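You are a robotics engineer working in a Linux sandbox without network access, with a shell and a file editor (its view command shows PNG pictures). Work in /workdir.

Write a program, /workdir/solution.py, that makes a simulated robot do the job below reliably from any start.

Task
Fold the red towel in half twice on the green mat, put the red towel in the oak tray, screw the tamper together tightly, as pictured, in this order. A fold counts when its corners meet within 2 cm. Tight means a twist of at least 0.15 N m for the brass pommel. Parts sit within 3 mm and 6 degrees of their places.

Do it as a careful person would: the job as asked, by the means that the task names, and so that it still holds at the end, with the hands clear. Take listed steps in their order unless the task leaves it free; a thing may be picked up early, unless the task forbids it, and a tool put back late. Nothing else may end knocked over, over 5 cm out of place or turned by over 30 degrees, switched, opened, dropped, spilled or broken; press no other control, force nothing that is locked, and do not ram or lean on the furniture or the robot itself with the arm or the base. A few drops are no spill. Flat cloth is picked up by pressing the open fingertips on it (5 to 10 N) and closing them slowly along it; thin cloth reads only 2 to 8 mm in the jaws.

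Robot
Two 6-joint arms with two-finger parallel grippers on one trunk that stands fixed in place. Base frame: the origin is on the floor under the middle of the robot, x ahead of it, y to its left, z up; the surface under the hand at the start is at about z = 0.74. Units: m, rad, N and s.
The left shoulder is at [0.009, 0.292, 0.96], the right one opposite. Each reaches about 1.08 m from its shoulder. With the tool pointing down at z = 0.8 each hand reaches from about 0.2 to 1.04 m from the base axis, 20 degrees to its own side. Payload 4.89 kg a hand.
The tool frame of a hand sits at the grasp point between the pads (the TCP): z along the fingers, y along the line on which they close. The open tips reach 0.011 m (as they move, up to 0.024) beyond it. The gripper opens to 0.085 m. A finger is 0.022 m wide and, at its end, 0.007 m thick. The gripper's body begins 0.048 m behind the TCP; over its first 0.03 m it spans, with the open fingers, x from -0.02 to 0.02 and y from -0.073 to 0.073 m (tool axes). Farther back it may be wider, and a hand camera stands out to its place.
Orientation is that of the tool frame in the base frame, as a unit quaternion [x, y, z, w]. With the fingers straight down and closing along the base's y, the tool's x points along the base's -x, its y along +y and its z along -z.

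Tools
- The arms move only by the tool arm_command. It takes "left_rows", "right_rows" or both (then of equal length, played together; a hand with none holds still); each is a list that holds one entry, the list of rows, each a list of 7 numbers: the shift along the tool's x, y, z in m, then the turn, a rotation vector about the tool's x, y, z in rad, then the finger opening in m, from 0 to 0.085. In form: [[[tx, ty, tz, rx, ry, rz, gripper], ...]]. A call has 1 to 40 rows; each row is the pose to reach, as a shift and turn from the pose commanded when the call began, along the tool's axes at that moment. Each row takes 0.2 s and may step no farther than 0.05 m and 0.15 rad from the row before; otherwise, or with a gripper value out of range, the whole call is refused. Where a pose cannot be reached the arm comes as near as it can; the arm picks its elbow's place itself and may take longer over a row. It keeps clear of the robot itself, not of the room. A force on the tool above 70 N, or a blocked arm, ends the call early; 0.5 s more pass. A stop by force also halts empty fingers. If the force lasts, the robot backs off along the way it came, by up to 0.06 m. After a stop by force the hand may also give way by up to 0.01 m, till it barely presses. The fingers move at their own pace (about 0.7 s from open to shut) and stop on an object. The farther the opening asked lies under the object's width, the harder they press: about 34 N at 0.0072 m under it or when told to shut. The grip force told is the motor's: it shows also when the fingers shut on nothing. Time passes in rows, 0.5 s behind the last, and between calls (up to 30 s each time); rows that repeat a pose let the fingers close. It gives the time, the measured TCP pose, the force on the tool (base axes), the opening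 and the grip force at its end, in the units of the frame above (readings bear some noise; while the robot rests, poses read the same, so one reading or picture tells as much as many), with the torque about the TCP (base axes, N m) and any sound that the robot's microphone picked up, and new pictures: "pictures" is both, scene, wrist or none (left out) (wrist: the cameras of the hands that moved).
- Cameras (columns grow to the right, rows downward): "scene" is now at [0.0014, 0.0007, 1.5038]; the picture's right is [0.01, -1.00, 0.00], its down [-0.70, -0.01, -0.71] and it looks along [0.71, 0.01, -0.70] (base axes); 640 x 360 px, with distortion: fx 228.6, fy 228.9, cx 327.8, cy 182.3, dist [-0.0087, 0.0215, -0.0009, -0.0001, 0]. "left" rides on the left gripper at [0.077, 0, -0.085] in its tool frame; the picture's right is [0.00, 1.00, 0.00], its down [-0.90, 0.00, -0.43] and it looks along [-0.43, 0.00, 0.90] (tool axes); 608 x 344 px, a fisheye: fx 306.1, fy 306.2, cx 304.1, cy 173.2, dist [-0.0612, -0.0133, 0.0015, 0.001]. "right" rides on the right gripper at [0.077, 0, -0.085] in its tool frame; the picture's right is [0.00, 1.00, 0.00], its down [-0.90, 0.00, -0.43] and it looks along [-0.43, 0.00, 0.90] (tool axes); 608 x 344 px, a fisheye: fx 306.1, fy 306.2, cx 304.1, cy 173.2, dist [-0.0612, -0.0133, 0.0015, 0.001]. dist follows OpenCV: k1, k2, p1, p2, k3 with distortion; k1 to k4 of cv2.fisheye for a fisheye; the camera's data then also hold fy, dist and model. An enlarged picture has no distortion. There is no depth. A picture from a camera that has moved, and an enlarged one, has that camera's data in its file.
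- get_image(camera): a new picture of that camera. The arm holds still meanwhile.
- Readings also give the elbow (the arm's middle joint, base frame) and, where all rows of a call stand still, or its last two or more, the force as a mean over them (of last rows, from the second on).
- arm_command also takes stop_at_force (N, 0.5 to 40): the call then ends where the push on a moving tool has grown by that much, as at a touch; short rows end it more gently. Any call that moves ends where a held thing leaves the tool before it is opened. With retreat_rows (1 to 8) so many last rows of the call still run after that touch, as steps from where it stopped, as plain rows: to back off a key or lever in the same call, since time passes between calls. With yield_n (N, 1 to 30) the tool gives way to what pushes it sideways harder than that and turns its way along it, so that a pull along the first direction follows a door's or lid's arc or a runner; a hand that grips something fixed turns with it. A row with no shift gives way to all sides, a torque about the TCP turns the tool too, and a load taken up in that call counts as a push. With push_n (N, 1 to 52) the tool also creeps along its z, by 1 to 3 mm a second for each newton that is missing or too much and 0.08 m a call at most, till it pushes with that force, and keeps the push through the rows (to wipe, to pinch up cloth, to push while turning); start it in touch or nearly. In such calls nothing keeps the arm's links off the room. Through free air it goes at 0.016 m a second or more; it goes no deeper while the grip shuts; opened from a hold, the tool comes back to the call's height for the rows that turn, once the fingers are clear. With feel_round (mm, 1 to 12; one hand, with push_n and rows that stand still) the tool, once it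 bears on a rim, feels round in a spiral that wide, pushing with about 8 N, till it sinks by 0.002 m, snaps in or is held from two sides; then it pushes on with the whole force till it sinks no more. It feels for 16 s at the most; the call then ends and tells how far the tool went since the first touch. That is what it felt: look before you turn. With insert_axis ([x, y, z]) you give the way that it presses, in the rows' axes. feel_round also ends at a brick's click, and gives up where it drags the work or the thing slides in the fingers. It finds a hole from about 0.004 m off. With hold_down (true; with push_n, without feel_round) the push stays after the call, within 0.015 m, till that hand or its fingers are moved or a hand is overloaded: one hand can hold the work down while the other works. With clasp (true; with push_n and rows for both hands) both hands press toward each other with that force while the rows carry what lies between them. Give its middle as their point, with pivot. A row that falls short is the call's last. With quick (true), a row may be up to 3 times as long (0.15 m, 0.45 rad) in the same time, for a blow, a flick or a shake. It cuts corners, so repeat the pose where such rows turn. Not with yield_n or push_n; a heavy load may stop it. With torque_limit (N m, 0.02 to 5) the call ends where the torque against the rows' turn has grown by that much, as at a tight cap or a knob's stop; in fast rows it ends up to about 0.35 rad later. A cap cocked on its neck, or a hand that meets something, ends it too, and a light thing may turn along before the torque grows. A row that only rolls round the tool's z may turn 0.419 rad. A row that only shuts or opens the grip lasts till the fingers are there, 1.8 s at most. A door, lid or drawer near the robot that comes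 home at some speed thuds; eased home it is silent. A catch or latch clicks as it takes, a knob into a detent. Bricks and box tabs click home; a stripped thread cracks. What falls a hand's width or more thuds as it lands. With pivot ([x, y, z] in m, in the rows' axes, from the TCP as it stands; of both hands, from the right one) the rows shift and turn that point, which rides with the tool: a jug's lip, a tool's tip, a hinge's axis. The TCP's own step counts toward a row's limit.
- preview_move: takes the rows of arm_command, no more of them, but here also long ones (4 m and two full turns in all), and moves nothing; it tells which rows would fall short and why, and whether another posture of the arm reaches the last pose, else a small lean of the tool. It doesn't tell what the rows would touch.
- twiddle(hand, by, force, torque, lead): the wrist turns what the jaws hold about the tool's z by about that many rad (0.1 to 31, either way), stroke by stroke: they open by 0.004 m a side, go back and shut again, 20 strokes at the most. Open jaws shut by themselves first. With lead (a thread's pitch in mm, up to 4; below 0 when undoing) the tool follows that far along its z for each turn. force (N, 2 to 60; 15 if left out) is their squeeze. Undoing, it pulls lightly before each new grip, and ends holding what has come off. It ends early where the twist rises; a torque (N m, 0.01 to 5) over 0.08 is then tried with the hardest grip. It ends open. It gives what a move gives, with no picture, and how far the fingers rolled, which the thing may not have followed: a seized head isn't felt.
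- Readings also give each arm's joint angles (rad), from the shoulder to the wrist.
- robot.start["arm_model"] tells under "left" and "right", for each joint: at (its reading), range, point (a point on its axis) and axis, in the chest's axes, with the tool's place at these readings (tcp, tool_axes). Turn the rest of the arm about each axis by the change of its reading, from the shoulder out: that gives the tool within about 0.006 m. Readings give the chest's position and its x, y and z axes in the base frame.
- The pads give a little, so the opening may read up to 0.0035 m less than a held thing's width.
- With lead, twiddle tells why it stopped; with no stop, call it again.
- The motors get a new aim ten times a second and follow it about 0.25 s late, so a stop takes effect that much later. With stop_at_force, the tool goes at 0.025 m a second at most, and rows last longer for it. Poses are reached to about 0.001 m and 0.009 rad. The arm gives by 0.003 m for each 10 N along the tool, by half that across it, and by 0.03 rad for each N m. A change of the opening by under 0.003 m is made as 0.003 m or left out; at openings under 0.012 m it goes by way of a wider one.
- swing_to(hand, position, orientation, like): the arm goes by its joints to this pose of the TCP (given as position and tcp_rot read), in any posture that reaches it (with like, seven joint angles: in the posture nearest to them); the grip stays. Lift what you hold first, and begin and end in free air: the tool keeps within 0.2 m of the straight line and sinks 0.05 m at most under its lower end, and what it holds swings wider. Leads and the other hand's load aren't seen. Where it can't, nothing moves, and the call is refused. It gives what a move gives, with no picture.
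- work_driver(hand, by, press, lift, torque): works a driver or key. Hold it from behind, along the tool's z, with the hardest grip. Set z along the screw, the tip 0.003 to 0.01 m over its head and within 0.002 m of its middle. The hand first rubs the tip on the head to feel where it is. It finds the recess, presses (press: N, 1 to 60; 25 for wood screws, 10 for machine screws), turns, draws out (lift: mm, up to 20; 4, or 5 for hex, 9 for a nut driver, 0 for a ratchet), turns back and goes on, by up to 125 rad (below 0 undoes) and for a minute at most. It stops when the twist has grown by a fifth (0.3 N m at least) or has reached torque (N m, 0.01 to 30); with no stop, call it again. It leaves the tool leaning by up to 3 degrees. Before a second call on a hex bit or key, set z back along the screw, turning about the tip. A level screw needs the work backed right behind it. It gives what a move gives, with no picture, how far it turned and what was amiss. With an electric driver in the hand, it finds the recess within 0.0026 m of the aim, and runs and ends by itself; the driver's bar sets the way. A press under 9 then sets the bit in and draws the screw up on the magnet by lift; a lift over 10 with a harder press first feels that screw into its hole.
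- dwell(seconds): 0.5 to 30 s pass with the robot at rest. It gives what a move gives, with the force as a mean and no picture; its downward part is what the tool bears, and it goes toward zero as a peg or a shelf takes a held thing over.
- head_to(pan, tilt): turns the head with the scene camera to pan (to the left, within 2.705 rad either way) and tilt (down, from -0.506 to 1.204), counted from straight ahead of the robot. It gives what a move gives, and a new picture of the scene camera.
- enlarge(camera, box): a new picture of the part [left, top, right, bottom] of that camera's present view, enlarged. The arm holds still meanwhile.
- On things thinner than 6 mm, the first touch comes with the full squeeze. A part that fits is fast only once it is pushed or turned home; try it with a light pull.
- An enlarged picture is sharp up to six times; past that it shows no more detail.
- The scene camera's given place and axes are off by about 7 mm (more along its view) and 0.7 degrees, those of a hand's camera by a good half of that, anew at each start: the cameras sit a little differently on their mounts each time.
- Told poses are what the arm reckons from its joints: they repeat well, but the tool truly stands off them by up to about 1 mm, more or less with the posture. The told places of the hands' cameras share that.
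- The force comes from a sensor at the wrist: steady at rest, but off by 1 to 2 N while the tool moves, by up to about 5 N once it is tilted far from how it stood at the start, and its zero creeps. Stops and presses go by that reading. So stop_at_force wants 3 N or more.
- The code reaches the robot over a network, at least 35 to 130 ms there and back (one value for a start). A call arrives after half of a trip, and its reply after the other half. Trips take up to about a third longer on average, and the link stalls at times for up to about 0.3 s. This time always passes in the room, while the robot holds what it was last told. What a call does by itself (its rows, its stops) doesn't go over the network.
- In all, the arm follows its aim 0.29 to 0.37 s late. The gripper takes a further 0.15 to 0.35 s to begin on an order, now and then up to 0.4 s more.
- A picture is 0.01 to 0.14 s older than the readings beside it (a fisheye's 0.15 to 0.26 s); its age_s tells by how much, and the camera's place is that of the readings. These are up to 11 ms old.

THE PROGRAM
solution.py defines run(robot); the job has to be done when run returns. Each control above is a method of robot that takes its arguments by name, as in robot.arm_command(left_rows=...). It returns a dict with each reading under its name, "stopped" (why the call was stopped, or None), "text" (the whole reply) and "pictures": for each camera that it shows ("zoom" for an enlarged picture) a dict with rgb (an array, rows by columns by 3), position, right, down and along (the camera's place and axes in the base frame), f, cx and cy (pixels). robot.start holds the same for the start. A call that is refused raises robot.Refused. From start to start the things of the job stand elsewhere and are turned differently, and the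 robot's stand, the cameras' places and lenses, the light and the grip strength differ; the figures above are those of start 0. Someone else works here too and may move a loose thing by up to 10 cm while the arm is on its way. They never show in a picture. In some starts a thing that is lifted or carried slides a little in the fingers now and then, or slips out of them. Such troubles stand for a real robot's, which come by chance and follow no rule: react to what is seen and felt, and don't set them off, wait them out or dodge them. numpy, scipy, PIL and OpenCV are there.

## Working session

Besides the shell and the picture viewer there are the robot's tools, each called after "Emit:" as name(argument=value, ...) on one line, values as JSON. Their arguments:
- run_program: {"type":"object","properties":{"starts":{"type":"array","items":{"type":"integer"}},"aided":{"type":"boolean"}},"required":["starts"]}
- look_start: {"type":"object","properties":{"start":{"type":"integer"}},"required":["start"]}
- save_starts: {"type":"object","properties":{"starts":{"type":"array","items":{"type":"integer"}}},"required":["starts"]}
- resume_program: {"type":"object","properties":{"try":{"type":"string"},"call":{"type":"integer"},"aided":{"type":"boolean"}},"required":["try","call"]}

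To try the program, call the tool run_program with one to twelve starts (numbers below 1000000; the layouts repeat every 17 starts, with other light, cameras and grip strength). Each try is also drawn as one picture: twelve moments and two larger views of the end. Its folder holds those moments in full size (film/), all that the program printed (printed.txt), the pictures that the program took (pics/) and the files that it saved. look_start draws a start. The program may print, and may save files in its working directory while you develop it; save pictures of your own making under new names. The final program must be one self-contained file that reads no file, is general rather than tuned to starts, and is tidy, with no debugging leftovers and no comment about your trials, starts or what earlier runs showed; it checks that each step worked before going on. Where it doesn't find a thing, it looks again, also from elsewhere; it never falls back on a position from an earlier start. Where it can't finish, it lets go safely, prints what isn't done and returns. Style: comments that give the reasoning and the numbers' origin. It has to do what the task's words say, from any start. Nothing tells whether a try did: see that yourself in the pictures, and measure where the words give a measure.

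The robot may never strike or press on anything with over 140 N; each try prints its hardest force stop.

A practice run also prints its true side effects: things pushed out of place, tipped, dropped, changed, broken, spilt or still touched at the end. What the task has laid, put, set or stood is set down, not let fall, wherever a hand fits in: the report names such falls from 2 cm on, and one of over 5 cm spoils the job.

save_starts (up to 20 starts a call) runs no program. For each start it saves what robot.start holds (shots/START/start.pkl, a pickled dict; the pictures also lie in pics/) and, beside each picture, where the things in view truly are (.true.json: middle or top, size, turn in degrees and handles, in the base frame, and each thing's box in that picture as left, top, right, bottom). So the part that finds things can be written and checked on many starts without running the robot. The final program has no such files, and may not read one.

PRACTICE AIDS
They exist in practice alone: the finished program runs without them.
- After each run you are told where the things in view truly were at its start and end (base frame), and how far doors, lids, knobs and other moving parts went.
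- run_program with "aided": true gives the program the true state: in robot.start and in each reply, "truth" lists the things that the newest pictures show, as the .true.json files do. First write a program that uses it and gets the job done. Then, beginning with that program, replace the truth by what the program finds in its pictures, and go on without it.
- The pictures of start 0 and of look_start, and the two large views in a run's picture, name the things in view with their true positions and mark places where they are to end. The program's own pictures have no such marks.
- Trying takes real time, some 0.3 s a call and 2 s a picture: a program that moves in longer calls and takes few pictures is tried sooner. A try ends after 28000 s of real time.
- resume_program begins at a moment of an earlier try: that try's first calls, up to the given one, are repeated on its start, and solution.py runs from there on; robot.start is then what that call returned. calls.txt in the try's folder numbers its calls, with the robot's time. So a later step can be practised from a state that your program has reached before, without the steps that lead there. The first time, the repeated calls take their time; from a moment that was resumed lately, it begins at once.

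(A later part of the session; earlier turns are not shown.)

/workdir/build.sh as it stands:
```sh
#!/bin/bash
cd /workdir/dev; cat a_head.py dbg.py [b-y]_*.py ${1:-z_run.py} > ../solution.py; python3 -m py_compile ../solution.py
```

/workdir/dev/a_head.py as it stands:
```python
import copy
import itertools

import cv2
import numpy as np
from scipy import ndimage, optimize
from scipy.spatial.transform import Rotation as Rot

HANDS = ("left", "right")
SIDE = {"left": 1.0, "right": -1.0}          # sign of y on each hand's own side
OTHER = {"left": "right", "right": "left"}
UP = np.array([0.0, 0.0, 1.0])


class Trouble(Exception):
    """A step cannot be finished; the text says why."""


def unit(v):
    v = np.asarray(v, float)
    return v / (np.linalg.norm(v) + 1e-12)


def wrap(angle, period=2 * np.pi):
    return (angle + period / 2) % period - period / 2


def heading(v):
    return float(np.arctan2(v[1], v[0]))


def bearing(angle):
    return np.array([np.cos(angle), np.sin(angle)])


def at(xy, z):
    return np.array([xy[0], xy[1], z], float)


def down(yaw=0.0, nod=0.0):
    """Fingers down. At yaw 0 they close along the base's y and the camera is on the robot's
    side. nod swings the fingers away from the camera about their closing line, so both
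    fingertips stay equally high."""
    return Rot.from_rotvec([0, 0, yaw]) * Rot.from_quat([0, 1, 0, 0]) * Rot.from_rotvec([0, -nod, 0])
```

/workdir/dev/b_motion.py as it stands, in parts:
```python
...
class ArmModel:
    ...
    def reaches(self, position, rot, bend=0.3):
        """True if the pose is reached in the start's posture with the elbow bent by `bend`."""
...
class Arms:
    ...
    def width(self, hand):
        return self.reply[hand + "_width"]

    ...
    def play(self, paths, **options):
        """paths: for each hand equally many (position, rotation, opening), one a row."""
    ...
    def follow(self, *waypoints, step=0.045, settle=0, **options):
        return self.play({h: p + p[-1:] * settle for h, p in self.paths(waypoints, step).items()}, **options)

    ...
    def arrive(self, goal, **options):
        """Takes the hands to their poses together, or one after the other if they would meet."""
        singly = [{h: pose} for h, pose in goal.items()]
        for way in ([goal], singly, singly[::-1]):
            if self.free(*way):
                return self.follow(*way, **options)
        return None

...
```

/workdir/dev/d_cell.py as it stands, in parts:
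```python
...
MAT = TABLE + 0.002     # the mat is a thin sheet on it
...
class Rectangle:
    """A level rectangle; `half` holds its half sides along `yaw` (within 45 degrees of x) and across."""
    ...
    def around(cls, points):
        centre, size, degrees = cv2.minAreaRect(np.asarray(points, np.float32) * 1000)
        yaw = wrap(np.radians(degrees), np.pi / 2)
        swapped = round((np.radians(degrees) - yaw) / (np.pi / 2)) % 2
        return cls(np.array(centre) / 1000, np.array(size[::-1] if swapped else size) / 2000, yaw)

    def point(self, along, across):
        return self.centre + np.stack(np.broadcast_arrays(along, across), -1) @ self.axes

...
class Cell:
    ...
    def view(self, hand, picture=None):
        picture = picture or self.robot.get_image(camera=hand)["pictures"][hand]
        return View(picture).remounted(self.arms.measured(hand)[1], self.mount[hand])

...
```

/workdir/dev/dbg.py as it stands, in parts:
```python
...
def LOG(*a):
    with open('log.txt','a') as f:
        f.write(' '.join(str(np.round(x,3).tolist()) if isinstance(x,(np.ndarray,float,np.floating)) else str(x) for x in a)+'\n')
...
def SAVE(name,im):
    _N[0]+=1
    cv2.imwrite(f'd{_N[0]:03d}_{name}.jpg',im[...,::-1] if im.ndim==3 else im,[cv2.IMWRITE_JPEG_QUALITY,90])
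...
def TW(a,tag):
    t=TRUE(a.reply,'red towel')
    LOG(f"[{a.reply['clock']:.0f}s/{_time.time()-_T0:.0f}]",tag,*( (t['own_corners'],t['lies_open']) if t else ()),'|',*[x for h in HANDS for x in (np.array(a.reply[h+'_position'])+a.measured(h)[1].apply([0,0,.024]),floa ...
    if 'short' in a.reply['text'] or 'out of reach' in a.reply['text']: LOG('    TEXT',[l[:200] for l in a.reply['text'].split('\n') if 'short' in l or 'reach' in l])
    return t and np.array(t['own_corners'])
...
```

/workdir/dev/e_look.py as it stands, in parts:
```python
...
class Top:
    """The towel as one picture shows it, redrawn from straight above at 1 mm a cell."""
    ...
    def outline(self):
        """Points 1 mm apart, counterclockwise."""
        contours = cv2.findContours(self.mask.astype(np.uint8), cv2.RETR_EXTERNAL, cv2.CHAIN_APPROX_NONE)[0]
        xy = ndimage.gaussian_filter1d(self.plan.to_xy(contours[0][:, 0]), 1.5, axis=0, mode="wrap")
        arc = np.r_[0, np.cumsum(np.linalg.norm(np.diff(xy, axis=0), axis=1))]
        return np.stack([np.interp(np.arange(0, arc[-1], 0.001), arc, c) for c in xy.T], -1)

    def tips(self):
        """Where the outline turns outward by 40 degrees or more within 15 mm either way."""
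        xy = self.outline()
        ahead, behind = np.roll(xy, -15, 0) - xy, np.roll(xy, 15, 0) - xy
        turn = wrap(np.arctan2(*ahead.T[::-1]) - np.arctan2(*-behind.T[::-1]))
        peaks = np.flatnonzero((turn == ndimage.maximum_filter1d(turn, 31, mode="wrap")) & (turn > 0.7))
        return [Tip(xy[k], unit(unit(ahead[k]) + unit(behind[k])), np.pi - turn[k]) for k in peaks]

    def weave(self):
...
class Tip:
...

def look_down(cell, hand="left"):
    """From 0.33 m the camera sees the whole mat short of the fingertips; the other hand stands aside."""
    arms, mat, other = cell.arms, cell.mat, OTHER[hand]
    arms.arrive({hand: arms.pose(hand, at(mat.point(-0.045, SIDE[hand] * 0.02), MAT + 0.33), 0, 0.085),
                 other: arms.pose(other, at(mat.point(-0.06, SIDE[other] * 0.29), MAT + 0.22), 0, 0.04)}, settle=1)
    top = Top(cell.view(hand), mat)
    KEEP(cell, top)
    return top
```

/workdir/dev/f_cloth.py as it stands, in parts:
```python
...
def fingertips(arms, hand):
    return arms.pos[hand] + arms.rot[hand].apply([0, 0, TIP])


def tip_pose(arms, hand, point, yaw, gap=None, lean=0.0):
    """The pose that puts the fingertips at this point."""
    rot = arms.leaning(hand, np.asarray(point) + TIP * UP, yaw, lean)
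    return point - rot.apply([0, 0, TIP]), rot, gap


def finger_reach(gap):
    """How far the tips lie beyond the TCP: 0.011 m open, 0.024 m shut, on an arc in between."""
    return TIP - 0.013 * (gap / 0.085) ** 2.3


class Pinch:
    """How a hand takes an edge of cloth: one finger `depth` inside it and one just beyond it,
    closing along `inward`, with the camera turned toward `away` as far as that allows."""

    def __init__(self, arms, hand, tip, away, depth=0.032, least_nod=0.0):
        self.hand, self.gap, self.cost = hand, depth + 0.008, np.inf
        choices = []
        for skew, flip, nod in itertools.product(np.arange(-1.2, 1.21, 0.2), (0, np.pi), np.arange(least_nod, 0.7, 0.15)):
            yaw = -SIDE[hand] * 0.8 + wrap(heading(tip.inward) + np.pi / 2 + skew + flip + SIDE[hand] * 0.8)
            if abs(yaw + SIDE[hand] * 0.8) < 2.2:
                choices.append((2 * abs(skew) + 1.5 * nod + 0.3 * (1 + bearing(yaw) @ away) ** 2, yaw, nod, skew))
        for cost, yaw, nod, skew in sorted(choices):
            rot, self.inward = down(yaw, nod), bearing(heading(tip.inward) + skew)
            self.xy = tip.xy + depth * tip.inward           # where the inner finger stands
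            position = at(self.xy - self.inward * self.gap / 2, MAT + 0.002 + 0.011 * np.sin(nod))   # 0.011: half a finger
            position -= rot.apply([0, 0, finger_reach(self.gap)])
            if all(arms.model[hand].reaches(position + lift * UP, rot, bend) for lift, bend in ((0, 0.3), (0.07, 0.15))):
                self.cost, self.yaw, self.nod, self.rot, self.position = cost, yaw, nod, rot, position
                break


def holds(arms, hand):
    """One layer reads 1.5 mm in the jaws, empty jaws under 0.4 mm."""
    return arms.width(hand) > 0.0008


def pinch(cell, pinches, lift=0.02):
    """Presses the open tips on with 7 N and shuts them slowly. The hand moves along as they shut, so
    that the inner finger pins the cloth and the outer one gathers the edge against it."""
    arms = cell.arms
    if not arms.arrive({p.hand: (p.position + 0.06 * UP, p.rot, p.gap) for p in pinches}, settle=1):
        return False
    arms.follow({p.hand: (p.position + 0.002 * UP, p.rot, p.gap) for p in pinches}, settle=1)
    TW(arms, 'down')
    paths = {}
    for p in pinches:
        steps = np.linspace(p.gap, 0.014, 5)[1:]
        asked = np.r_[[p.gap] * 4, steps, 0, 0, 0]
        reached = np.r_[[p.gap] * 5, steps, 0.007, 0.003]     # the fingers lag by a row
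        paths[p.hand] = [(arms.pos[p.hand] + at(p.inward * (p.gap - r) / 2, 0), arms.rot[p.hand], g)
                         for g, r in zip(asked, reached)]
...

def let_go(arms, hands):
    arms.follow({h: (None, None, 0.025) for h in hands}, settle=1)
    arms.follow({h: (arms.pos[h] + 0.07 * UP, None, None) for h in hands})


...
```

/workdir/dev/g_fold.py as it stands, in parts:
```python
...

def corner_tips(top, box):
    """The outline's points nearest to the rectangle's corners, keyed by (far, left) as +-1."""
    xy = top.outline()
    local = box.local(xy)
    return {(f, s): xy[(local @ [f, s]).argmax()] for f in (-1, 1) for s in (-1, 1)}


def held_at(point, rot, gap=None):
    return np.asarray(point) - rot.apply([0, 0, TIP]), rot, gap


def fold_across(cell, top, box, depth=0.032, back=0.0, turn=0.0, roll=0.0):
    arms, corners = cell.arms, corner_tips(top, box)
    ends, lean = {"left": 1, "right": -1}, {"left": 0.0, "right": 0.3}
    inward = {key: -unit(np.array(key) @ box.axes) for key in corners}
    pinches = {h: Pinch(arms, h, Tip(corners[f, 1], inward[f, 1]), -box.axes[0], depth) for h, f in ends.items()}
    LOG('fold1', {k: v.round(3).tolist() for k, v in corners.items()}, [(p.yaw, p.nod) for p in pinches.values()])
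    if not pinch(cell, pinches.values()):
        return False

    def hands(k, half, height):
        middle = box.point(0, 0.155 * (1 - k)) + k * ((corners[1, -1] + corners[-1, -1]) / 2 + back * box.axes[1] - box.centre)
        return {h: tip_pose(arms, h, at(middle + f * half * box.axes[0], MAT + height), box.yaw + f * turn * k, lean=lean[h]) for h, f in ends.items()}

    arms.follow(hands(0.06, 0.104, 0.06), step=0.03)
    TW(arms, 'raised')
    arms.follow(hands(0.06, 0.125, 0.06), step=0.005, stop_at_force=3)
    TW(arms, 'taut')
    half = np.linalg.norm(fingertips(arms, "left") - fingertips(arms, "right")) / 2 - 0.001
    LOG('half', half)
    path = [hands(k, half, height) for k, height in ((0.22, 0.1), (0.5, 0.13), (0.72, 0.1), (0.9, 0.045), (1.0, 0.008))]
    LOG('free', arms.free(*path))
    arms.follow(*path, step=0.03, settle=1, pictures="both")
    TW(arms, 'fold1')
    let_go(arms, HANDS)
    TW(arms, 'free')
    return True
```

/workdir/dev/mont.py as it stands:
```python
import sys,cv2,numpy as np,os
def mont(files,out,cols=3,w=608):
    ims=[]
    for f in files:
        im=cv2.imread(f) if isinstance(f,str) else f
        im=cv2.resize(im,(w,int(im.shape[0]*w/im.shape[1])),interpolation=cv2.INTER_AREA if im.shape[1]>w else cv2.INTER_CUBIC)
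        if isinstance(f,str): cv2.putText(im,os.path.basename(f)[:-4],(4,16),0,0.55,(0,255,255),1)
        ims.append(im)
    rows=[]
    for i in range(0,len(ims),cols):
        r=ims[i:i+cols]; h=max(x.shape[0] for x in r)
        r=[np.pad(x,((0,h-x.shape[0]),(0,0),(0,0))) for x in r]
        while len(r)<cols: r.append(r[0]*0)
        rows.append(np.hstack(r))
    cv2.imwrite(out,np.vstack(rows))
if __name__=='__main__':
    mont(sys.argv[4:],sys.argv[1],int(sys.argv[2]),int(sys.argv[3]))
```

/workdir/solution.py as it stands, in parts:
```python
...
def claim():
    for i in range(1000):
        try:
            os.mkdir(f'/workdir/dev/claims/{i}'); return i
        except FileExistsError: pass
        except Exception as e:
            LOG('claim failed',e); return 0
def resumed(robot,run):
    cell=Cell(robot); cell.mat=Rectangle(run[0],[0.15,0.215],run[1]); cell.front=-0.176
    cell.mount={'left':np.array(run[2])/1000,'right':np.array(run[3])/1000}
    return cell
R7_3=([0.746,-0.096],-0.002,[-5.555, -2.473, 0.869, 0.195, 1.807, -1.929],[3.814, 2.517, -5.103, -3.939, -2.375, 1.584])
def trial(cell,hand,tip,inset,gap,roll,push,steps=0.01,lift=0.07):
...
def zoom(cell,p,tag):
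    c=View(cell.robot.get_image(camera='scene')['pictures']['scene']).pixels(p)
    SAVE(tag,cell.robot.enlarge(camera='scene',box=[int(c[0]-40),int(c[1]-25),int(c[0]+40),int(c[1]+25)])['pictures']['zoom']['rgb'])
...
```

```bash
cd /workdir; for r in runs/02[234]_start3; do sed -E 's/\[\[[^]]*\], \[[^]]*\], /[/' $r/log.txt | cut -c1-230; done
```

```text
[68s/7] look [[0.636, -0.275, 0.743], [0.617, 0.081, 0.743]] 0.97 | [0.702, -0.075, 1.048] 84.8 [0.685, -0.386, 0.939] 39.9  
DEPTHS (0.008, 0.012)
[72s/15] down [[0.636, -0.275, 0.743], [0.617, 0.081, 0.743]] 0.97 | [0.619, 0.08, 0.746] 16.3 [0.639, -0.275, 0.745] 19.6  
[75s/30] shut [[0.639, -0.272, 0.743], [0.618, 0.08, 0.742]] 0.98 | [0.622, 0.077, 0.743] 0.0 [0.645, -0.268, 0.744] 0.0  
[76s/34] up [[0.638, -0.273, 0.743], [0.617, 0.081, 0.743]] 0.98 | [0.624, 0.076, 0.78] 0.0 [0.645, -0.268, 0.78] 0.0  
[78s/37] pulled [[0.638, -0.273, 0.743], [0.617, 0.081, 0.743]] 0.98 | [0.601, 0.096, 0.78] 0.0 [0.625, -0.29, 0.781] 0.0  
[84s/50] look [[0.638, -0.273, 0.743], [0.617, 0.081, 0.743]] 0.98 | [0.701, -0.078, 1.048] 85.2 [0.685, -0.385, 0.939] 39.9  
DEPTHS (0.008, 0.012)
[88s/58] down [[0.638, -0.273, 0.743], [0.617, 0.081, 0.743]] 0.98 | [0.618, 0.081, 0.746] 16.0 [0.64, -0.272, 0.745] 20.1  
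[92s/72] shut [[0.64, -0.27, 0.743], [0.619, 0.078, 0.742]] 0.98 | [0.622, 0.076, 0.744] 0.0 [0.645, -0.267, 0.744] 0.0  
[93s/75] up [[0.639, -0.272, 0.743], [0.617, 0.08, 0.743]] 0.99 | [0.623, 0.076, 0.78] 0.0 [0.646, -0.266, 0.78] 0.0  
[95s/80] pulled [[0.639, -0.272, 0.743], [0.617, 0.08, 0.743]] 0.99 | [0.601, 0.096, 0.78] 0.0 [0.626, -0.288, 0.78] 0.0  
[102s/92] look [[0.639, -0.272, 0.743], [0.617, 0.08, 0.743]] 0.99 | [0.702, -0.077, 1.047] 85.2 [0.685, -0.387, 0.938] 39.9  
[68s/6] look [[0.636, -0.275, 0.743], [0.617, 0.081, 0.743]] 0.97 | [0.702, -0.075, 1.048] 84.8 [0.685, -0.386, 0.939] 39.6  
DEPTHS (0.016, 0.019)
[72s/12] down [[0.636, -0.275, 0.743], [0.617, 0.081, 0.743]] 0.97 | [0.621, 0.078, 0.746] 24.0 [0.641, -0.271, 0.744] 26.9  
[75s/30] shut [[0.639, -0.271, 0.743], [0.619, 0.078, 0.743]] 0.98 | [0.629, 0.071, 0.743] 0.0 [0.648, -0.263, 0.744] 0.0  
[76s/34] up [[0.638, -0.272, 0.743], [0.617, 0.08, 0.743]] 0.98 | [0.63, 0.071, 0.78] 0.0 [0.649, -0.262, 0.78] 0.0  
[78s/38] pulled [[0.638, -0.272, 0.743], [0.617, 0.08, 0.743]] 0.98 | [0.608, 0.09, 0.781] 0.0 [0.629, -0.284, 0.78] 0.0  
[84s/50] look [[0.638, -0.272, 0.743], [0.617, 0.08, 0.743]] 0.98 | [0.702, -0.077, 1.048] 84.8 [0.685, -0.386, 0.94] 39.9  
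DEPTHS (0.016, 0.019)
[88s/57] down [[0.638, -0.272, 0.743], [0.617, 0.08, 0.743]] 0.98 | [0.622, 0.077, 0.745] 24.5 [0.643, -0.268, 0.744] 26.9  
[91s/72] shut [[0.642, -0.266, 0.742], [0.621, 0.075, 0.742]] 0.98 | [0.629, 0.071, 0.743] 0.0 [0.651, -0.26, 0.744] 0.0  
[92s/77] up [[0.639, -0.271, 0.743], [0.617, 0.078, 0.743]] 0.98 | [0.63, 0.07, 0.78] 0.0 [0.651, -0.261, 0.781] 0.0  
[94s/80] pulled [[0.639, -0.271, 0.743], [0.617, 0.078, 0.743]] 0.98 | [0.608, 0.09, 0.78] 0.0 [0.632, -0.282, 0.78] 0.0  
[101s/92] look [[0.639, -0.271, 0.743], [0.617, 0.078, 0.743]] 0.98 | [0.702, -0.077, 1.047] 85.2 [0.686, -0.385, 0.938] 39.9  
[68s/7] look [[0.636, -0.275, 0.743], [0.617, 0.081, 0.743]] 0.97 | [0.702, -0.075, 1.048] 84.8 [0.685, -0.386, 0.939] 39.9  
DEPTHS (0.022, 0.025)
[72s/13] down [[0.636, -0.275, 0.743], [0.617, 0.081, 0.743]] 0.97 | [0.624, 0.075, 0.745] 29.9 [0.644, -0.27, 0.744] 32.8  
[75s/24] shut [[0.651, -0.258, 0.743], [0.631, 0.066, 0.742]] 0.97 | [0.633, 0.067, 0.743] 2.0 [0.654, -0.26, 0.744] 1.5  
[76s/29] up [[0.651, -0.257, 0.78], [0.632, 0.066, 0.779]] 0.95 | [0.634, 0.066, 0.78] 2.0 [0.654, -0.259, 0.781] 1.5  
[77s/35] pulled [[0.647, -0.26, 0.779], [0.628, 0.069, 0.779]] 0.94 | [0.63, 0.069, 0.78] 2.0 [0.649, -0.261, 0.78] 1.5 STOP stopped in row 4 (left hand): the force on the tool changed by as much as was asked; the commanded pose n
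[83s/54] look [[0.626, -0.268, 0.757], [0.622, 0.066, 0.743]] 0.95 | [0.701, -0.076, 1.047] 85.2 [0.685, -0.386, 0.939] 40.8  
DEPTHS (0.022, 0.025)
[87s/62] down [[0.619, -0.271, 0.743], [0.622, 0.066, 0.743]] 0.95 | [0.63, 0.072, 0.744] 30.4 [0.633, -0.269, 0.744] 32.8  
[90s/76] shut [[0.63, -0.254, 0.743], [0.631, 0.056, 0.743]] 0.95 | [0.639, 0.064, 0.743] 2.0 [0.642, -0.26, 0.744] 0.0  
[92s/82] up [[0.616, -0.264, 0.751], [0.632, 0.055, 0.78]] 0.96 | [0.64, 0.063, 0.78] 2.0 [0.643, -0.258, 0.781] 0.0 STOP stopped in row 2 (right hand): the held thing left the tool; the commanded pose is now the measured one 
[94s/92] pulled [[0.607, -0.252, 0.743], [0.61, 0.076, 0.78]] 0.98 | [0.619, 0.084, 0.781] 2.0 [0.622, -0.28, 0.781] 0.0  
[100s/109] look [[0.607, -0.252, 0.743], [0.598, 0.086, 0.743]] 0.98 | [0.702, -0.077, 1.047] 84.8 [0.686, -0.386, 0.938] 39.9  
```

```bash
cd /workdir/dev; python3 - <<'E'
s=open('g_fold.py').read()
a=s.index('def corner_tips'); b=s.index('def held_at')
s=s[:a]+'''def corner_tips(top, box):
    """Where the hems would meet if no corner curled, keyed by (far, left) as +-1: from lines
    through the outline 2.5 to 9 cm from each corner."""
    local, corners = box.local(top.outline()), {}
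    for signs in itertools.product((-1, 1), repeat=2):
        inside = box.half - local * signs
        lines = []
        for axis in (0, 1):
            hem = inside[(inside[:, 1 - axis] > 0.03) & (inside[:, 1 - axis] < 0.09) & (inside[:, axis] < 0.04)]
            lines.append(np.polyfit(hem[:, 1 - axis], hem[:, axis], 1) if len(hem) > 20 else np.zeros(2))
        meet = np.linalg.solve([[1, -lines[0][0]], [-lines[1][0], 1]], [lines[0][1], lines[1][1]])
        corners[signs] = box.point(*((box.half - meet) * signs))
    return corners


'''+s[b:]
s=s.replace("depth=0.032, back","depth=0.0245, back").replace("0.104, 0.06","0.106, 0.06")
open('g_fold.py','w').write(s)
E
cat x_common.txt exp4.txt > zz.txt; cd ..; ./build.sh zz.txt
```

```text
(no output)
```

Emit:
resume_program(try="runs/007_start3", call=28, aided=true)

```text
start 3: the program ran to its end; ended at 81 s after 13 calls; force stops 0; side effects: none; picture: runs/025_start3/film.png
truly, at the start (base frame, m): red towel middle [0.783, -0.088, 0.763], its own corners [[0.728, -0.098, 0.743], [0.813, -0.185, 0.749], [0.817, -0.104, 0.795], [0.804, 0.027, 0.743]], 25% lying open; green mat top [0.745, -0.095, 0.742], turned -90.0 degrees; towel tray top [0.723, 0.239, 0.746], turned -91.0 degrees; tamping disc middle [1.057, -0.33, 0.777], turned -48.0 degrees; blue levelling collar middle [0.655, -0.357, 0.745], turned 100.0 degrees; walnut tamper grip middle [0.827, -0.474, 0.758], turned -178.0 degrees; brass pommel middle [0.758, -0.362, 0.749], turned -57.0 degrees; new seal middle [0.675, -0.503, 0.745], turned -90.0 degrees; brass crown disc middle [0.655, -0.581, 0.745], turned -90.0 degrees; knurled nut middle [0.655, -0.653, 0.748], turned -90.0 degrees; cracked seal middle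 [0.76, -0.503, 0.745], turned -90.0 degrees; oak tray middle [0.723, 0.239, 0.754], turned -91.0 degrees; yellow tray middle [0.72, -0.76, 0.751], turned -90.0 degrees
truly, at the end (base frame, m): red towel middle [0.745, -0.091, 0.744], its own corners [[0.855, 0.092, 0.75], [0.862, -0.245, 0.754], [0.636, -0.275, 0.743], [0.623, 0.046, 0.743]], 95% lying open; green mat top [0.745, -0.095, 0.742], turned -90.0 degrees; towel tray top [0.723, 0.239, 0.746], turned -91.0 degrees; tamping disc middle [1.057, -0.33, 0.777], turned -48.0 degrees; blue levelling collar middle [0.655, -0.357, 0.745], turned 100.0 degrees; walnut tamper grip middle [0.827, -0.474, 0.758], turned -178.0 degrees; brass pommel middle [0.758, -0.362, 0.749], turned -57.0 degrees; new seal middle [0.675, -0.503, 0.745], turned -90.0 degrees; cracked seal middle [0.76, -0.503, 0.745], turned -90.0 degrees; brass crown disc middle [0.655, -0.581, 0.745], turned -90.0 degrees; knurled nut middle [0.655, -0.653, 0.748], turned -90.0 degrees; leaflet middle [1.039, -0.028, 0.873], turned -91.0 degrees; yellow tray middle [0.72, -0.76, 0.751], turned -90.0 degrees; leaflet middle [1.009, -0.67, 0.873], turned -90.0 degrees
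```

```bash
cd /workdir; r=runs/025_start3; cut -c1-260 $r/log.txt;  python3 dev/mont.py m.png 2 600 $r/k002.png $r/d003_z.jpg $(ls $r/pics/*_right.png | tail -1) $(ls $r/pics/*_left.png | tail -2 | head -1)
```

```text
[68s/8] look [[0.857, 0.084, 0.757], [0.862, -0.245, 0.754], [0.636, -0.275, 0.743], [0.617, 0.081, 0.743]] 0.97 | [0.702, -0.075, 1.048] 84.8 [0.685, -0.386, 0.939] 39.9  
fold1 {(-1, -1): [0.637, -0.278], (-1, 1): [0.619, 0.08], (1, -1): [0.88, -0.263], (1, 1): [0.87, 0.092]} [(np.float64(-0.7383030432235149), np.float64(0.0)), (np.float64(0.8324932835713816), np.float64(0.0))]
[72s/18] down [[0.861, 0.085, 0.753], [0.862, -0.245, 0.754], [0.636, -0.275, 0.743], [0.617, 0.081, 0.743]] 0.97 | [0.864, 0.086, 0.745] 32.8 [0.625, 0.074, 0.744] 32.8  
[76s/31] shut [[0.861, 0.086, 0.743], [0.862, -0.245, 0.754], [0.636, -0.275, 0.743], [0.633, 0.066, 0.743]] 0.97 | [0.855, 0.075, 0.744] 0.0 [0.635, 0.066, 0.744] 1.5  
[77s/35] up [[0.86, 0.087, 0.751], [0.862, -0.245, 0.754], [0.636, -0.275, 0.743], [0.635, 0.064, 0.758]] 0.97 | [0.854, 0.075, 0.76] 0.0 [0.636, 0.064, 0.76] 2.0  
[80s/43] look [[0.855, 0.092, 0.75], [0.862, -0.245, 0.754], [0.636, -0.275, 0.743], [0.623, 0.046, 0.743]] 0.95 | [0.702, -0.077, 1.048] 85.2 [0.684, -0.386, 0.94] 39.9  ls: cannot access 'runs/025_start3/pics/*_right.png': No such file or directory
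```

View /workdir/m.png

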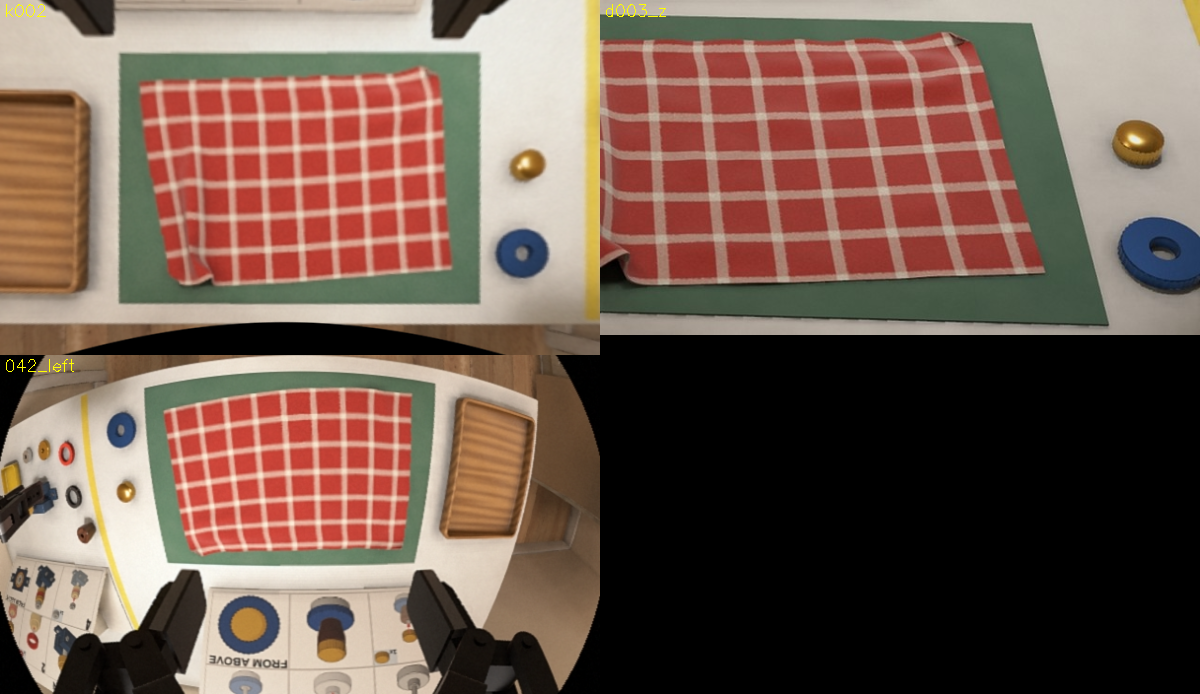

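```bash
cd /workdir/dev; python3 - <<'E'
s=open('e_look.py').read()
s=s.replace('''        return [Tip(xy[k], unit(unit(ahead[k]) + unit(behind[k])), np.pi - turn[k]) for k in peaks]
''','''        return [squared(Tip(xy[k], unit(unit(ahead[k]) + unit(behind[k])), np.pi - turn[k]), np.roll(xy, -k, 0))
                for k in peaks]
''')
s=s.replace('''def look_down(''','''def squared(tip, outline):
    """A corner that curls up looks blunt. If the outline runs off it in two straight hems at about
    a right angle, the corner belongs where they meet."""
    hems = [outline[15:50], outline[-15:-50:-1]]
    ways = [unit(hem[-12:].mean(0) - hem[:12].mean(0)) for hem in hems]
    if abs(ways[0] @ ways[1]) < 0.5:
        meet = hems[0].mean(0) + ways[0] * np.linalg.solve(np.c_[ways[0], -ways[1]], hems[1].mean(0) - hems[0].mean(0))[0]
        if np.linalg.norm(meet - tip.xy) < 0.015:
            return Tip(meet, unit(ways[0] + ways[1]), np.arccos(ways[0] @ ways[1]))
    return tip


def look_down(''')
open('e_look.py','w').write(s)

s=open('f_cloth.py').read()
a=s.index('class Pinch:'); b=s.index('def let_go')
new='''class Pinch:
    """How a hand takes an edge of cloth: one finger `depth` inside it and one just beyond it,
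    closing along `inward`, with the camera turned toward `away` as far as that allows."""

    def __init__(self, arms, hand, tip, away, depth):
        self.hand, self.edge, self.depth, self.cost = hand, tip.xy, depth, np.inf
        choices = []
        for skew, flip, nod in itertools.product(np.arange(-1.2, 1.21, 0.2), (0, np.pi), np.arange(0, 0.7, 0.07)):
            yaw = -SIDE[hand] * 0.8 + wrap(heading(tip.inward) + np.pi / 2 + skew + flip + SIDE[hand] * 0.8)
            if abs(yaw + SIDE[hand] * 0.8) < 2.2:
                choices.append((2 * abs(skew) + 2 * nod + 0.3 * (1 + bearing(yaw) @ away) ** 2, yaw, nod, skew))
        for cost, self.yaw, self.nod, skew in sorted(choices):
            self.inward = bearing(heading(tip.inward) + skew)
            if all(arms.model[hand].reaches(*self.pose(lift)[:2], bend) for lift, bend in ((0, 0.3), (0.09, 0.15))):
                self.cost = cost
                break

    def pose(self, lift=0.0):
        """A nodding finger, 0.022 m wide, touches with one edge; that edge goes to the spot."""
        rot, gap = down(self.yaw, self.nod), self.depth + 0.008
        spot = at(self.edge + self.inward * (self.depth - gap / 2), MAT + 0.002 + lift)
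        return spot - rot.apply([min(0.009, 0.05 * self.nod), 0, finger_reach(gap)]), rot, gap


def holds(arms, hand):
    """One layer reads 1.5 mm in the jaws, empty jaws under 0.4 mm."""
    return arms.width(hand) > 0.0008


def gather(arms, pinches):
    """Presses the open tips on with 7 N and shuts them slowly. The hand moves along as they shut, so
    that the inner finger pins the cloth and the outer one gathers the edge against it."""
    arms.follow({p.hand: p.pose(0.002) for p in pinches}, settle=1)
    TW(arms, 'down')
    paths = {}
    for p in pinches:
        gap = arms.gap[p.hand]
        steps = np.linspace(gap, 0.014, 5)[1:]
        asked = np.r_[[gap] * 4, steps, 0, 0, 0]
        reached = np.r_[[gap] * 5, steps, 0.007, 0.003]     # the fingers lag by a row
        paths[p.hand] = [(arms.pos[p.hand] + at(p.inward * (gap - r) / 2, 0), arms.rot[p.hand], g)
                         for g, r in zip(asked, reached)]
    arms.play(paths, push_n=7)
    TW(arms, 'shut')
    arms.follow({p.hand: (arms.pos[p.hand] + 0.015 * UP, None, 0) for p in pinches}, settle=1)
    TW(arms, 'up')


def pinch(cell, pinches, deeper=0.004, tries=4):
    """Looks again from above each spot, since the towel may have been moved. The camera stands beside
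    the closing line, so a raised edge gives no parallax along it. A miss is tried again deeper."""
    arms = cell.arms
    reply = arms.arrive({p.hand: p.pose(0.09) for p in pinches}, settle=2, pictures="wrist")
    if not reply:
        return False
    for p in pinches:
        top = Top(cell.view(p.hand, reply["pictures"][p.hand]), cell.mat)
        seen = min((tip.xy for tip in top.tips()), key=lambda xy: np.linalg.norm(xy - p.edge), default=np.zeros(2))
        LOG('  refine', p.hand, p.edge, seen, 'yaw', p.yaw, 'nod', p.nod); SAVE('hover', top.rgb)
        if np.linalg.norm(seen - p.edge) > 0.025:
            return False
        p.edge = seen
    empty = list(pinches)
    for _ in range(tries):
        gather(arms, empty)
        empty = [p for p in empty if not holds(arms, p.hand)]
        if not empty:
            return True
        for p in empty:
            p.depth += deeper
        arms.follow({p.hand: p.pose(0.025) for p in empty}, settle=2)
    let_go(arms, [p.hand for p in pinches])
    return False


'''
open('f_cloth.py','w').write(s[:a]+new+s[b:])
s=open('g_fold.py').read()
s=s.replace("depth=0.0245, back","depth=0.023, back")
open('g_fold.py','w').write(s)
E
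cat x_common.txt exp4.txt > zz.txt; cd ..; ./build.sh zz.txt
```

```text
(no output)
```

Emit:
resume_program(try="runs/007_start3", call=28, aided=true)

```text
start 3: the program crashed; ended at 71 s after 5 calls; force stops 0; side effects: none; picture: runs/026_start3/film.png
truly, at the start (base frame, m): red towel middle [0.783, -0.088, 0.763], its own corners [[0.728, -0.098, 0.743], [0.813, -0.185, 0.749], [0.817, -0.104, 0.795], [0.804, 0.027, 0.743]], 25% lying open; green mat top [0.745, -0.095, 0.742], turned -90.0 degrees; towel tray top [0.723, 0.239, 0.746], turned -91.0 degrees; tamping disc middle [1.057, -0.33, 0.777], turned -48.0 degrees; blue levelling collar middle [0.655, -0.357, 0.745], turned 100.0 degrees; walnut tamper grip middle [0.827, -0.474, 0.758], turned -178.0 degrees; brass pommel middle [0.758, -0.362, 0.749], turned -57.0 degrees; new seal middle [0.675, -0.503, 0.745], turned -90.0 degrees; brass crown disc middle [0.655, -0.581, 0.745], turned -90.0 degrees; knurled nut middle [0.655, -0.653, 0.748], turned -90.0 degrees; cracked seal middle [0.76, -0.503, 0.745], turned -90.0 degrees; oak tray middle [0.723, 0.239, 0.754], turned -91.0 degrees; yellow tray middle [0.72, -0.76, 0.751], turned -90.0 degrees
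truly, at the end (base frame, m): red towel middle [0.746, -0.09, 0.743], its own corners [[0.857, 0.084, 0.757], [0.862, -0.245, 0.754], [0.636, -0.275, 0.743], [0.617, 0.081, 0.743]], 97% lying open; green mat top [0.745, -0.095, 0.742], turned -90.0 degrees; towel tray top [0.723, 0.239, 0.746], turned -91.0 degrees; blue levelling collar middle [0.655, -0.357, 0.745], turned 100.0 degrees; walnut tamper grip middle [0.827, -0.474, 0.758], turned -178.0 degrees; brass pommel middle [0.758, -0.362, 0.749], turned -57.0 degrees; leaflet middle [1.039, -0.028, 0.873], turned -91.0 degrees; oak tray middle [0.723, 0.239, 0.754], turned -91.0 degrees
Traceback (most recent call last):
  File "solution.py", line 861, in run
    fold_across(cell,top,box)
    ~~~~~~~~~~~^^^^^^^^^^^^^^
  File "solution.py", line 789, in fold_across
    if not pinch(cell, pinches.values()):
           ~~~~~^^^^^^^^^^^^^^^^^^^^^^^^
  File "solution.py", line 626, in pinch
    gather(arms, empty)
    ~~~~~~^^^^^^^^^^^^^
TypeError: gather() missing 5 required positional arguments: 'tip', 'depth', 'clear', 'roll', and 'push'
```

```bash
cd /workdir; r=runs/026_start3; cut -c1-260 $r/log.txt;  python3 dev/mont.py m.png 2 600 $r/d*hover.jpg $(ls $r/k*png | tail -1) $r/d*_z.jpg 
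```

```text
[68s/8] look [[0.857, 0.084, 0.757], [0.862, -0.245, 0.754], [0.636, -0.275, 0.743], [0.617, 0.081, 0.743]] 0.97 | [0.702, -0.075, 1.048] 84.8 [0.685, -0.386, 0.939] 39.9  
fold1 {(-1, -1): [0.637, -0.278], (-1, 1): [0.619, 0.08], (1, -1): [0.88, -0.263], (1, 1): [0.87, 0.092]} [(np.float64(-0.7383030432235149), np.float64(0.0)), (np.float64(0.8324932835713816), np.float64(0.0))]
  refine left [0.87, 0.092] [0.867, 0.09] yaw -0.738 nod 0.0
  refine right [0.619, 0.08] [0.617, 0.079] yaw 0.832 nod 0.0[ WARN:0@0.019] global loadsave.cpp:275 findDecoder imread_('runs/026_start3/d*_z.jpg'): can't open/read file: check file path/integrity
Traceback (most recent call last):
  File "/workdir/dev/mont.py", line 17, in <module>
    mont(sys.argv[4:],sys.argv[1],int(sys.argv[2]),int(sys.argv[3]))
    ~~~~^^^^^^^^^^^^^^^^^^^^^^^^^^^^^^^^^^^^^^^^^^^^^^^^^^^^^^^^^^^^
  File "/workdir/dev/mont.py", line 6, in mont
    im=cv2.resize(im,(w,int(im.shape[0]*w/im.shape[1])),interpolation=cv2.INTER_AREA if im.shape[1]>w else cv2.INTER_CUBIC)
                            ^^^^^^^^
AttributeError: 'NoneType' object has no attribute 'shape'
```

View /workdir/m.png

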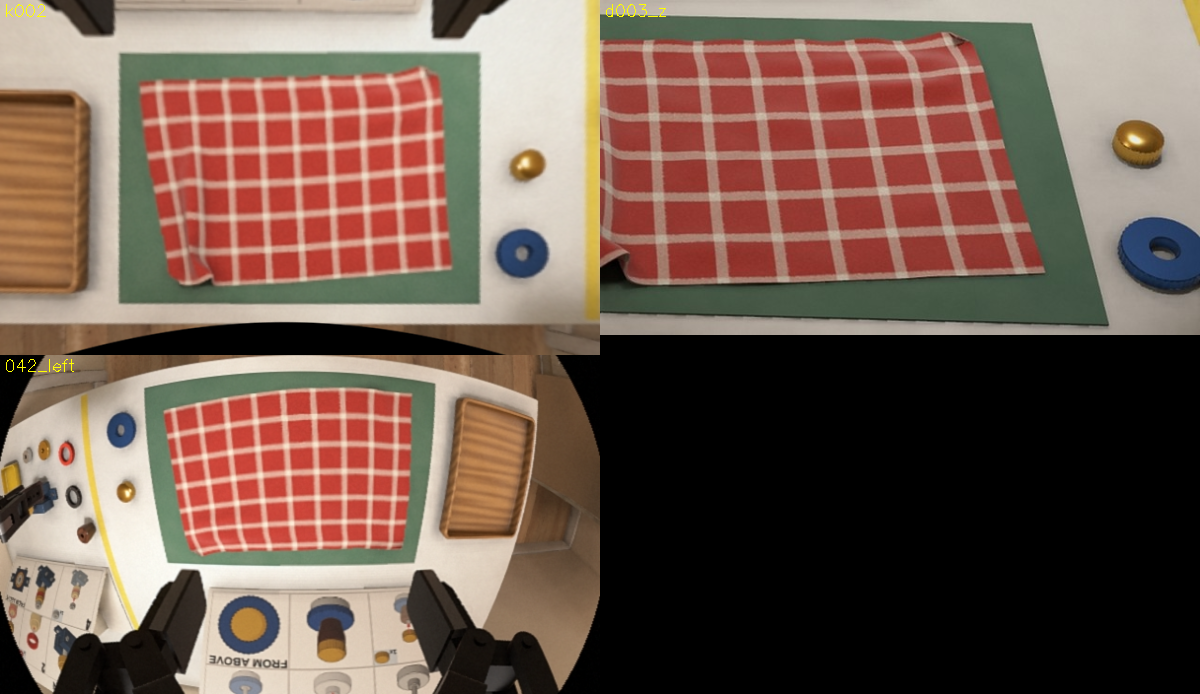

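```bash
cd /workdir/dev; python3 - <<'E'
s=open('x_common.txt').read()
a=s.index('def trial('); b=s.index('def zoom(')
open('x_common.txt','w').write(s[:a]+s[b:])
E
cat x_common.txt exp4.txt > zz.txt; cd ..; ./build.sh zz.txt
```

```text
(no output)
```

Emit:
resume_program(try="runs/007_start3", call=28, aided=true)

```text
start 3: the program ran to its end; ended at 105 s after 27 calls; force stops 0; side effects: none; picture: runs/027_start3/film.png
truly, at the start (base frame, m): red towel middle [0.783, -0.088, 0.763], its own corners [[0.728, -0.098, 0.743], [0.813, -0.185, 0.749], [0.817, -0.104, 0.795], [0.804, 0.027, 0.743]], 25% lying open; green mat top [0.745, -0.095, 0.742], turned -90.0 degrees; towel tray top [0.723, 0.239, 0.746], turned -91.0 degrees; tamping disc middle [1.057, -0.33, 0.777], turned -48.0 degrees; blue levelling collar middle [0.655, -0.357, 0.745], turned 100.0 degrees; walnut tamper grip middle [0.827, -0.474, 0.758], turned -178.0 degrees; brass pommel middle [0.758, -0.362, 0.749], turned -57.0 degrees; new seal middle [0.675, -0.503, 0.745], turned -90.0 degrees; brass crown disc middle [0.655, -0.581, 0.745], turned -90.0 degrees; knurled nut middle [0.655, -0.653, 0.748], turned -90.0 degrees; cracked seal middle [0.76, -0.503, 0.745], turned -90.0 degrees; oak tray middle [0.723, 0.239, 0.754], turned -91.0 degrees; yellow tray middle [0.72, -0.76, 0.751], turned -90.0 degrees
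truly, at the end (base frame, m): red towel middle [0.755, -0.201, 0.747], its own corners [[0.864, -0.263, 0.771], [0.863, -0.24, 0.747], [0.635, -0.27, 0.743], [0.648, -0.281, 0.767]], 47% lying open; green mat top [0.745, -0.095, 0.742], turned -90.0 degrees; towel tray top [0.723, 0.239, 0.746], turned -91.0 degrees; tamping disc middle [1.057, -0.33, 0.777], turned -48.0 degrees; blue levelling collar middle [0.655, -0.357, 0.745], turned 100.0 degrees; walnut tamper grip middle [0.827, -0.474, 0.758], turned -178.0 degrees; brass pommel middle [0.758, -0.362, 0.749], turned -57.0 degrees; new seal middle [0.675, -0.503, 0.745], turned -90.0 degrees; cracked seal middle [0.76, -0.503, 0.745], turned -90.0 degrees; brass crown disc middle [0.655, -0.581, 0.745], turned -90.0 degrees; knurled nut middle [0.655, -0.653, 0.748], turned -90.0 degrees; leaflet middle [1.039, -0.028, 0.873], turned -91.0 degrees; yellow tray middle [0.72, -0.76, 0.751], turned -90.0 degrees; leaflet middle [1.009, -0.67, 0.873], turned -90.0 degrees
```

```bash
cd /workdir; r=runs/027_start3; cut -c1-260 $r/log.txt;  python3 dev/mont.py m.png 2 600 $r/d*hover.jpg $(ls $r/k*png | tail -1) $r/d*_z.jpg 
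```

```text
[68s/6] look [[0.857, 0.084, 0.757], [0.862, -0.245, 0.754], [0.636, -0.275, 0.743], [0.617, 0.081, 0.743]] 0.97 | [0.702, -0.075, 1.048] 84.8 [0.685, -0.386, 0.939] 39.9  
fold1 {(-1, -1): [0.637, -0.278], (-1, 1): [0.619, 0.08], (1, -1): [0.88, -0.263], (1, 1): [0.87, 0.092]} [(np.float64(-0.7383030432235149), np.float64(0.0)), (np.float64(0.8324932835713816), np.float64(0.0))]
  refine left [0.87, 0.092] [0.867, 0.09] yaw -0.738 nod 0.0
  refine right [0.619, 0.08] [0.617, 0.079] yaw 0.832 nod 0.0
[73s/15] down [[0.861, 0.085, 0.753], [0.862, -0.245, 0.754], [0.636, -0.275, 0.743], [0.617, 0.081, 0.743]] 0.97 | [0.861, 0.085, 0.745] 30.8 [0.622, 0.073, 0.745] 30.8  
[76s/29] shut [[0.861, 0.086, 0.743], [0.862, -0.245, 0.754], [0.636, -0.275, 0.743], [0.632, 0.067, 0.743]] 0.97 | [0.854, 0.076, 0.744] 0.0 [0.632, 0.065, 0.744] 1.5  
[77s/34] up [[0.859, 0.087, 0.752], [0.862, -0.245, 0.754], [0.636, -0.275, 0.743], [0.632, 0.065, 0.754]] 0.97 | [0.852, 0.075, 0.755] 0.0 [0.632, 0.063, 0.755] 2.0  
[80s/44] down [[0.86, 0.088, 0.751], [0.862, -0.245, 0.754], [0.636, -0.275, 0.743], [0.632, 0.065, 0.754]] 0.97 | [0.86, 0.083, 0.744] 34.8 [0.632, 0.063, 0.755] 2.0  
[83s/60] shut [[0.848, 0.075, 0.743], [0.862, -0.245, 0.754], [0.636, -0.275, 0.743], [0.632, 0.065, 0.754]] 0.97 | [0.852, 0.072, 0.744] 0.0 [0.632, 0.063, 0.755] 2.0  
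[84s/66] up [[0.845, 0.073, 0.754], [0.862, -0.245, 0.754], [0.636, -0.275, 0.743], [0.632, 0.065, 0.754]] 0.97 | [0.85, 0.071, 0.755] 0.0 [0.632, 0.063, 0.755] 2.0  
[87s/74] down [[0.855, 0.081, 0.758], [0.862, -0.245, 0.754], [0.636, -0.275, 0.743], [0.632, 0.065, 0.754]] 0.97 | [0.86, 0.081, 0.744] 38.8 [0.632, 0.063, 0.755] 2.0  
[90s/85] shut [[0.846, 0.071, 0.759], [0.862, -0.245, 0.754], [0.636, -0.274, 0.743], [0.632, 0.065, 0.754]] 0.97 | [0.849, 0.069, 0.744] 2.0 [0.632, 0.063, 0.755] 2.0  
[91s/90] up [[0.844, 0.07, 0.771], [0.862, -0.244, 0.754], [0.636, -0.274, 0.743], [0.632, 0.065, 0.754]] 0.97 | [0.847, 0.068, 0.755] 2.0 [0.632, 0.063, 0.755] 2.0  
[93s/98] raised [[0.845, 0.047, 0.818], [0.862, -0.244, 0.754], [0.636, -0.274, 0.743], [0.639, 0.04, 0.801]] 0.91 | [0.848, 0.048, 0.802] 1.5 [0.637, 0.039, 0.802] 2.0  
[94s/105] taut [[0.851, 0.047, 0.818], [0.862, -0.244, 0.754], [0.635, -0.27, 0.743], [0.634, 0.04, 0.801]] 0.89 | [0.854, 0.048, 0.802] 1.5 [0.631, 0.039, 0.802] 2.0 STOP stopped in row 4 (right hand): the force on the tool changed by as much as was asked; th
half 0.111
free True
[98s/127] fold1 [[0.855, -0.257, 0.762], [0.862, -0.243, 0.746], [0.635, -0.27, 0.743], [0.649, -0.275, 0.751]] 0.46 | [0.868, -0.264, 0.753] 1.5 [0.646, -0.276, 0.752] 2.0  
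[102s/145] free [[0.864, -0.263, 0.771], [0.863, -0.24, 0.747], [0.635, -0.27, 0.743], [0.648, -0.281, 0.767]] 0.47 | [0.869, -0.265, 0.818] 24.8 [0.646, -0.276, 0.821] 24.8  
[105s/154] look [[0.864, -0.263, 0.771], [0.863, -0.24, 0.747], [0.635, -0.27, 0.743], [0.648, -0.281, 0.767]] 0.47 | [0.702, -0.076, 1.05] 85.2 [0.686, -0.385, 0.937] 39.9  
```

View /workdir/m.png

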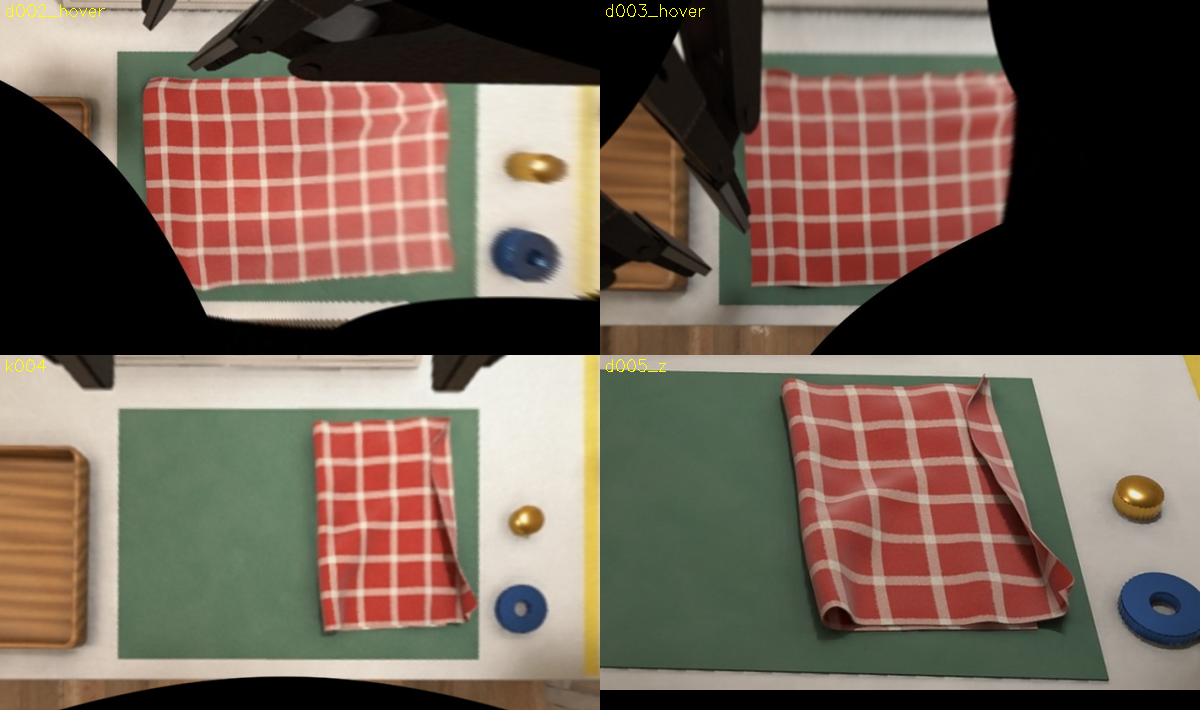

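```bash
cd /workdir/dev; python3 - <<'E'
s=open('g_fold.py').read()
a=s.index('def fold_across')
s=s[:a]+'''def fold_across(cell, top, box, depth=0.023, back=0.035, high=0.03, wipe=0.006):
    arms, corners = cell.arms, corner_tips(top, box)
    ends, lean = {"left": 1, "right": -1}, {"left": 0.0, "right": 0.3}
    inward = {key: -unit(np.array(key) @ box.axes) for key in corners}
    pinches = {h: Pinch(arms, h, Tip(corners[f, 1], inward[f, 1]), -box.axes[0], depth + 0.003 * (f > 0)) for h, f in ends.items()}
    if not pinch(cell, pinches.values()):
        return False
    start = (fingertips(arms, "left") + fingertips(arms, "right"))[:2] / 2
    goal = box.point(box.local(start)[0], box.local([corners[1, -1], corners[-1, -1]])[:, 1].mean())

    def hands(short, half, height, gap=None):
        return {h: tip_pose(arms, h, at(goal + np.array([f * half, short]) @ box.axes, MAT + height), box.yaw, gap, lean[h])
                for h, f in ends.items()}

    arms.follow(hands(0.31, 0.106, 0.06), step=0.03)
    arms.follow(hands(0.31, 0.125, 0.06), step=0.005, stop_at_force=3)
    TW(arms, 'taut')
    half = np.linalg.norm(fingertips(arms, "left") - fingertips(arms, "right")) / 2 - 0.001
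    LOG('half', half, 'goal', goal)
    path = [hands(short, half, height) for short, height in ((0.25, 0.12), (0.17, 0.145), (0.115, 0.125), (back + 0.02, high + 0.025), (back, high))]
    arms.follow(*path, step=0.03, settle=1)
    TW(arms, 'fold1')
    arms.follow(hands(back, half, high, 0.02), settle=1)
    TW(arms, 'open')
    if wipe:
        arms.follow(hands(back - 0.02, half, wipe + 0.004), hands(-0.02, half, wipe), step=0.01)
        TW(arms, 'wiped')
    arms.follow({h: (arms.pos[h] + 0.07 * UP, None, None) for h in HANDS})
    TW(arms, 'free')
    return True
'''
open('g_fold.py','w').write(s)
E
cat > exp4.txt <<'E'

def run(robot):
    cell=resumed(robot,R7_3); v=claim()
    top=look_down(cell); box=Rectangle.around(top.outline())
    fold_across(cell,top,box,**[dict(back=0.035,high=0.03,wipe=0.006),dict(back=0.05,high=0.05,wipe=0)][v])
    top=look_down(cell)
    zoom(cell,at(cell.mat.point(0,-0.1),MAT),'z')
E
rm -rf claims/*; cat x_common.txt exp4.txt > zz.txt; cd ..; ./build.sh zz.txt
```

```text
(no output)
```

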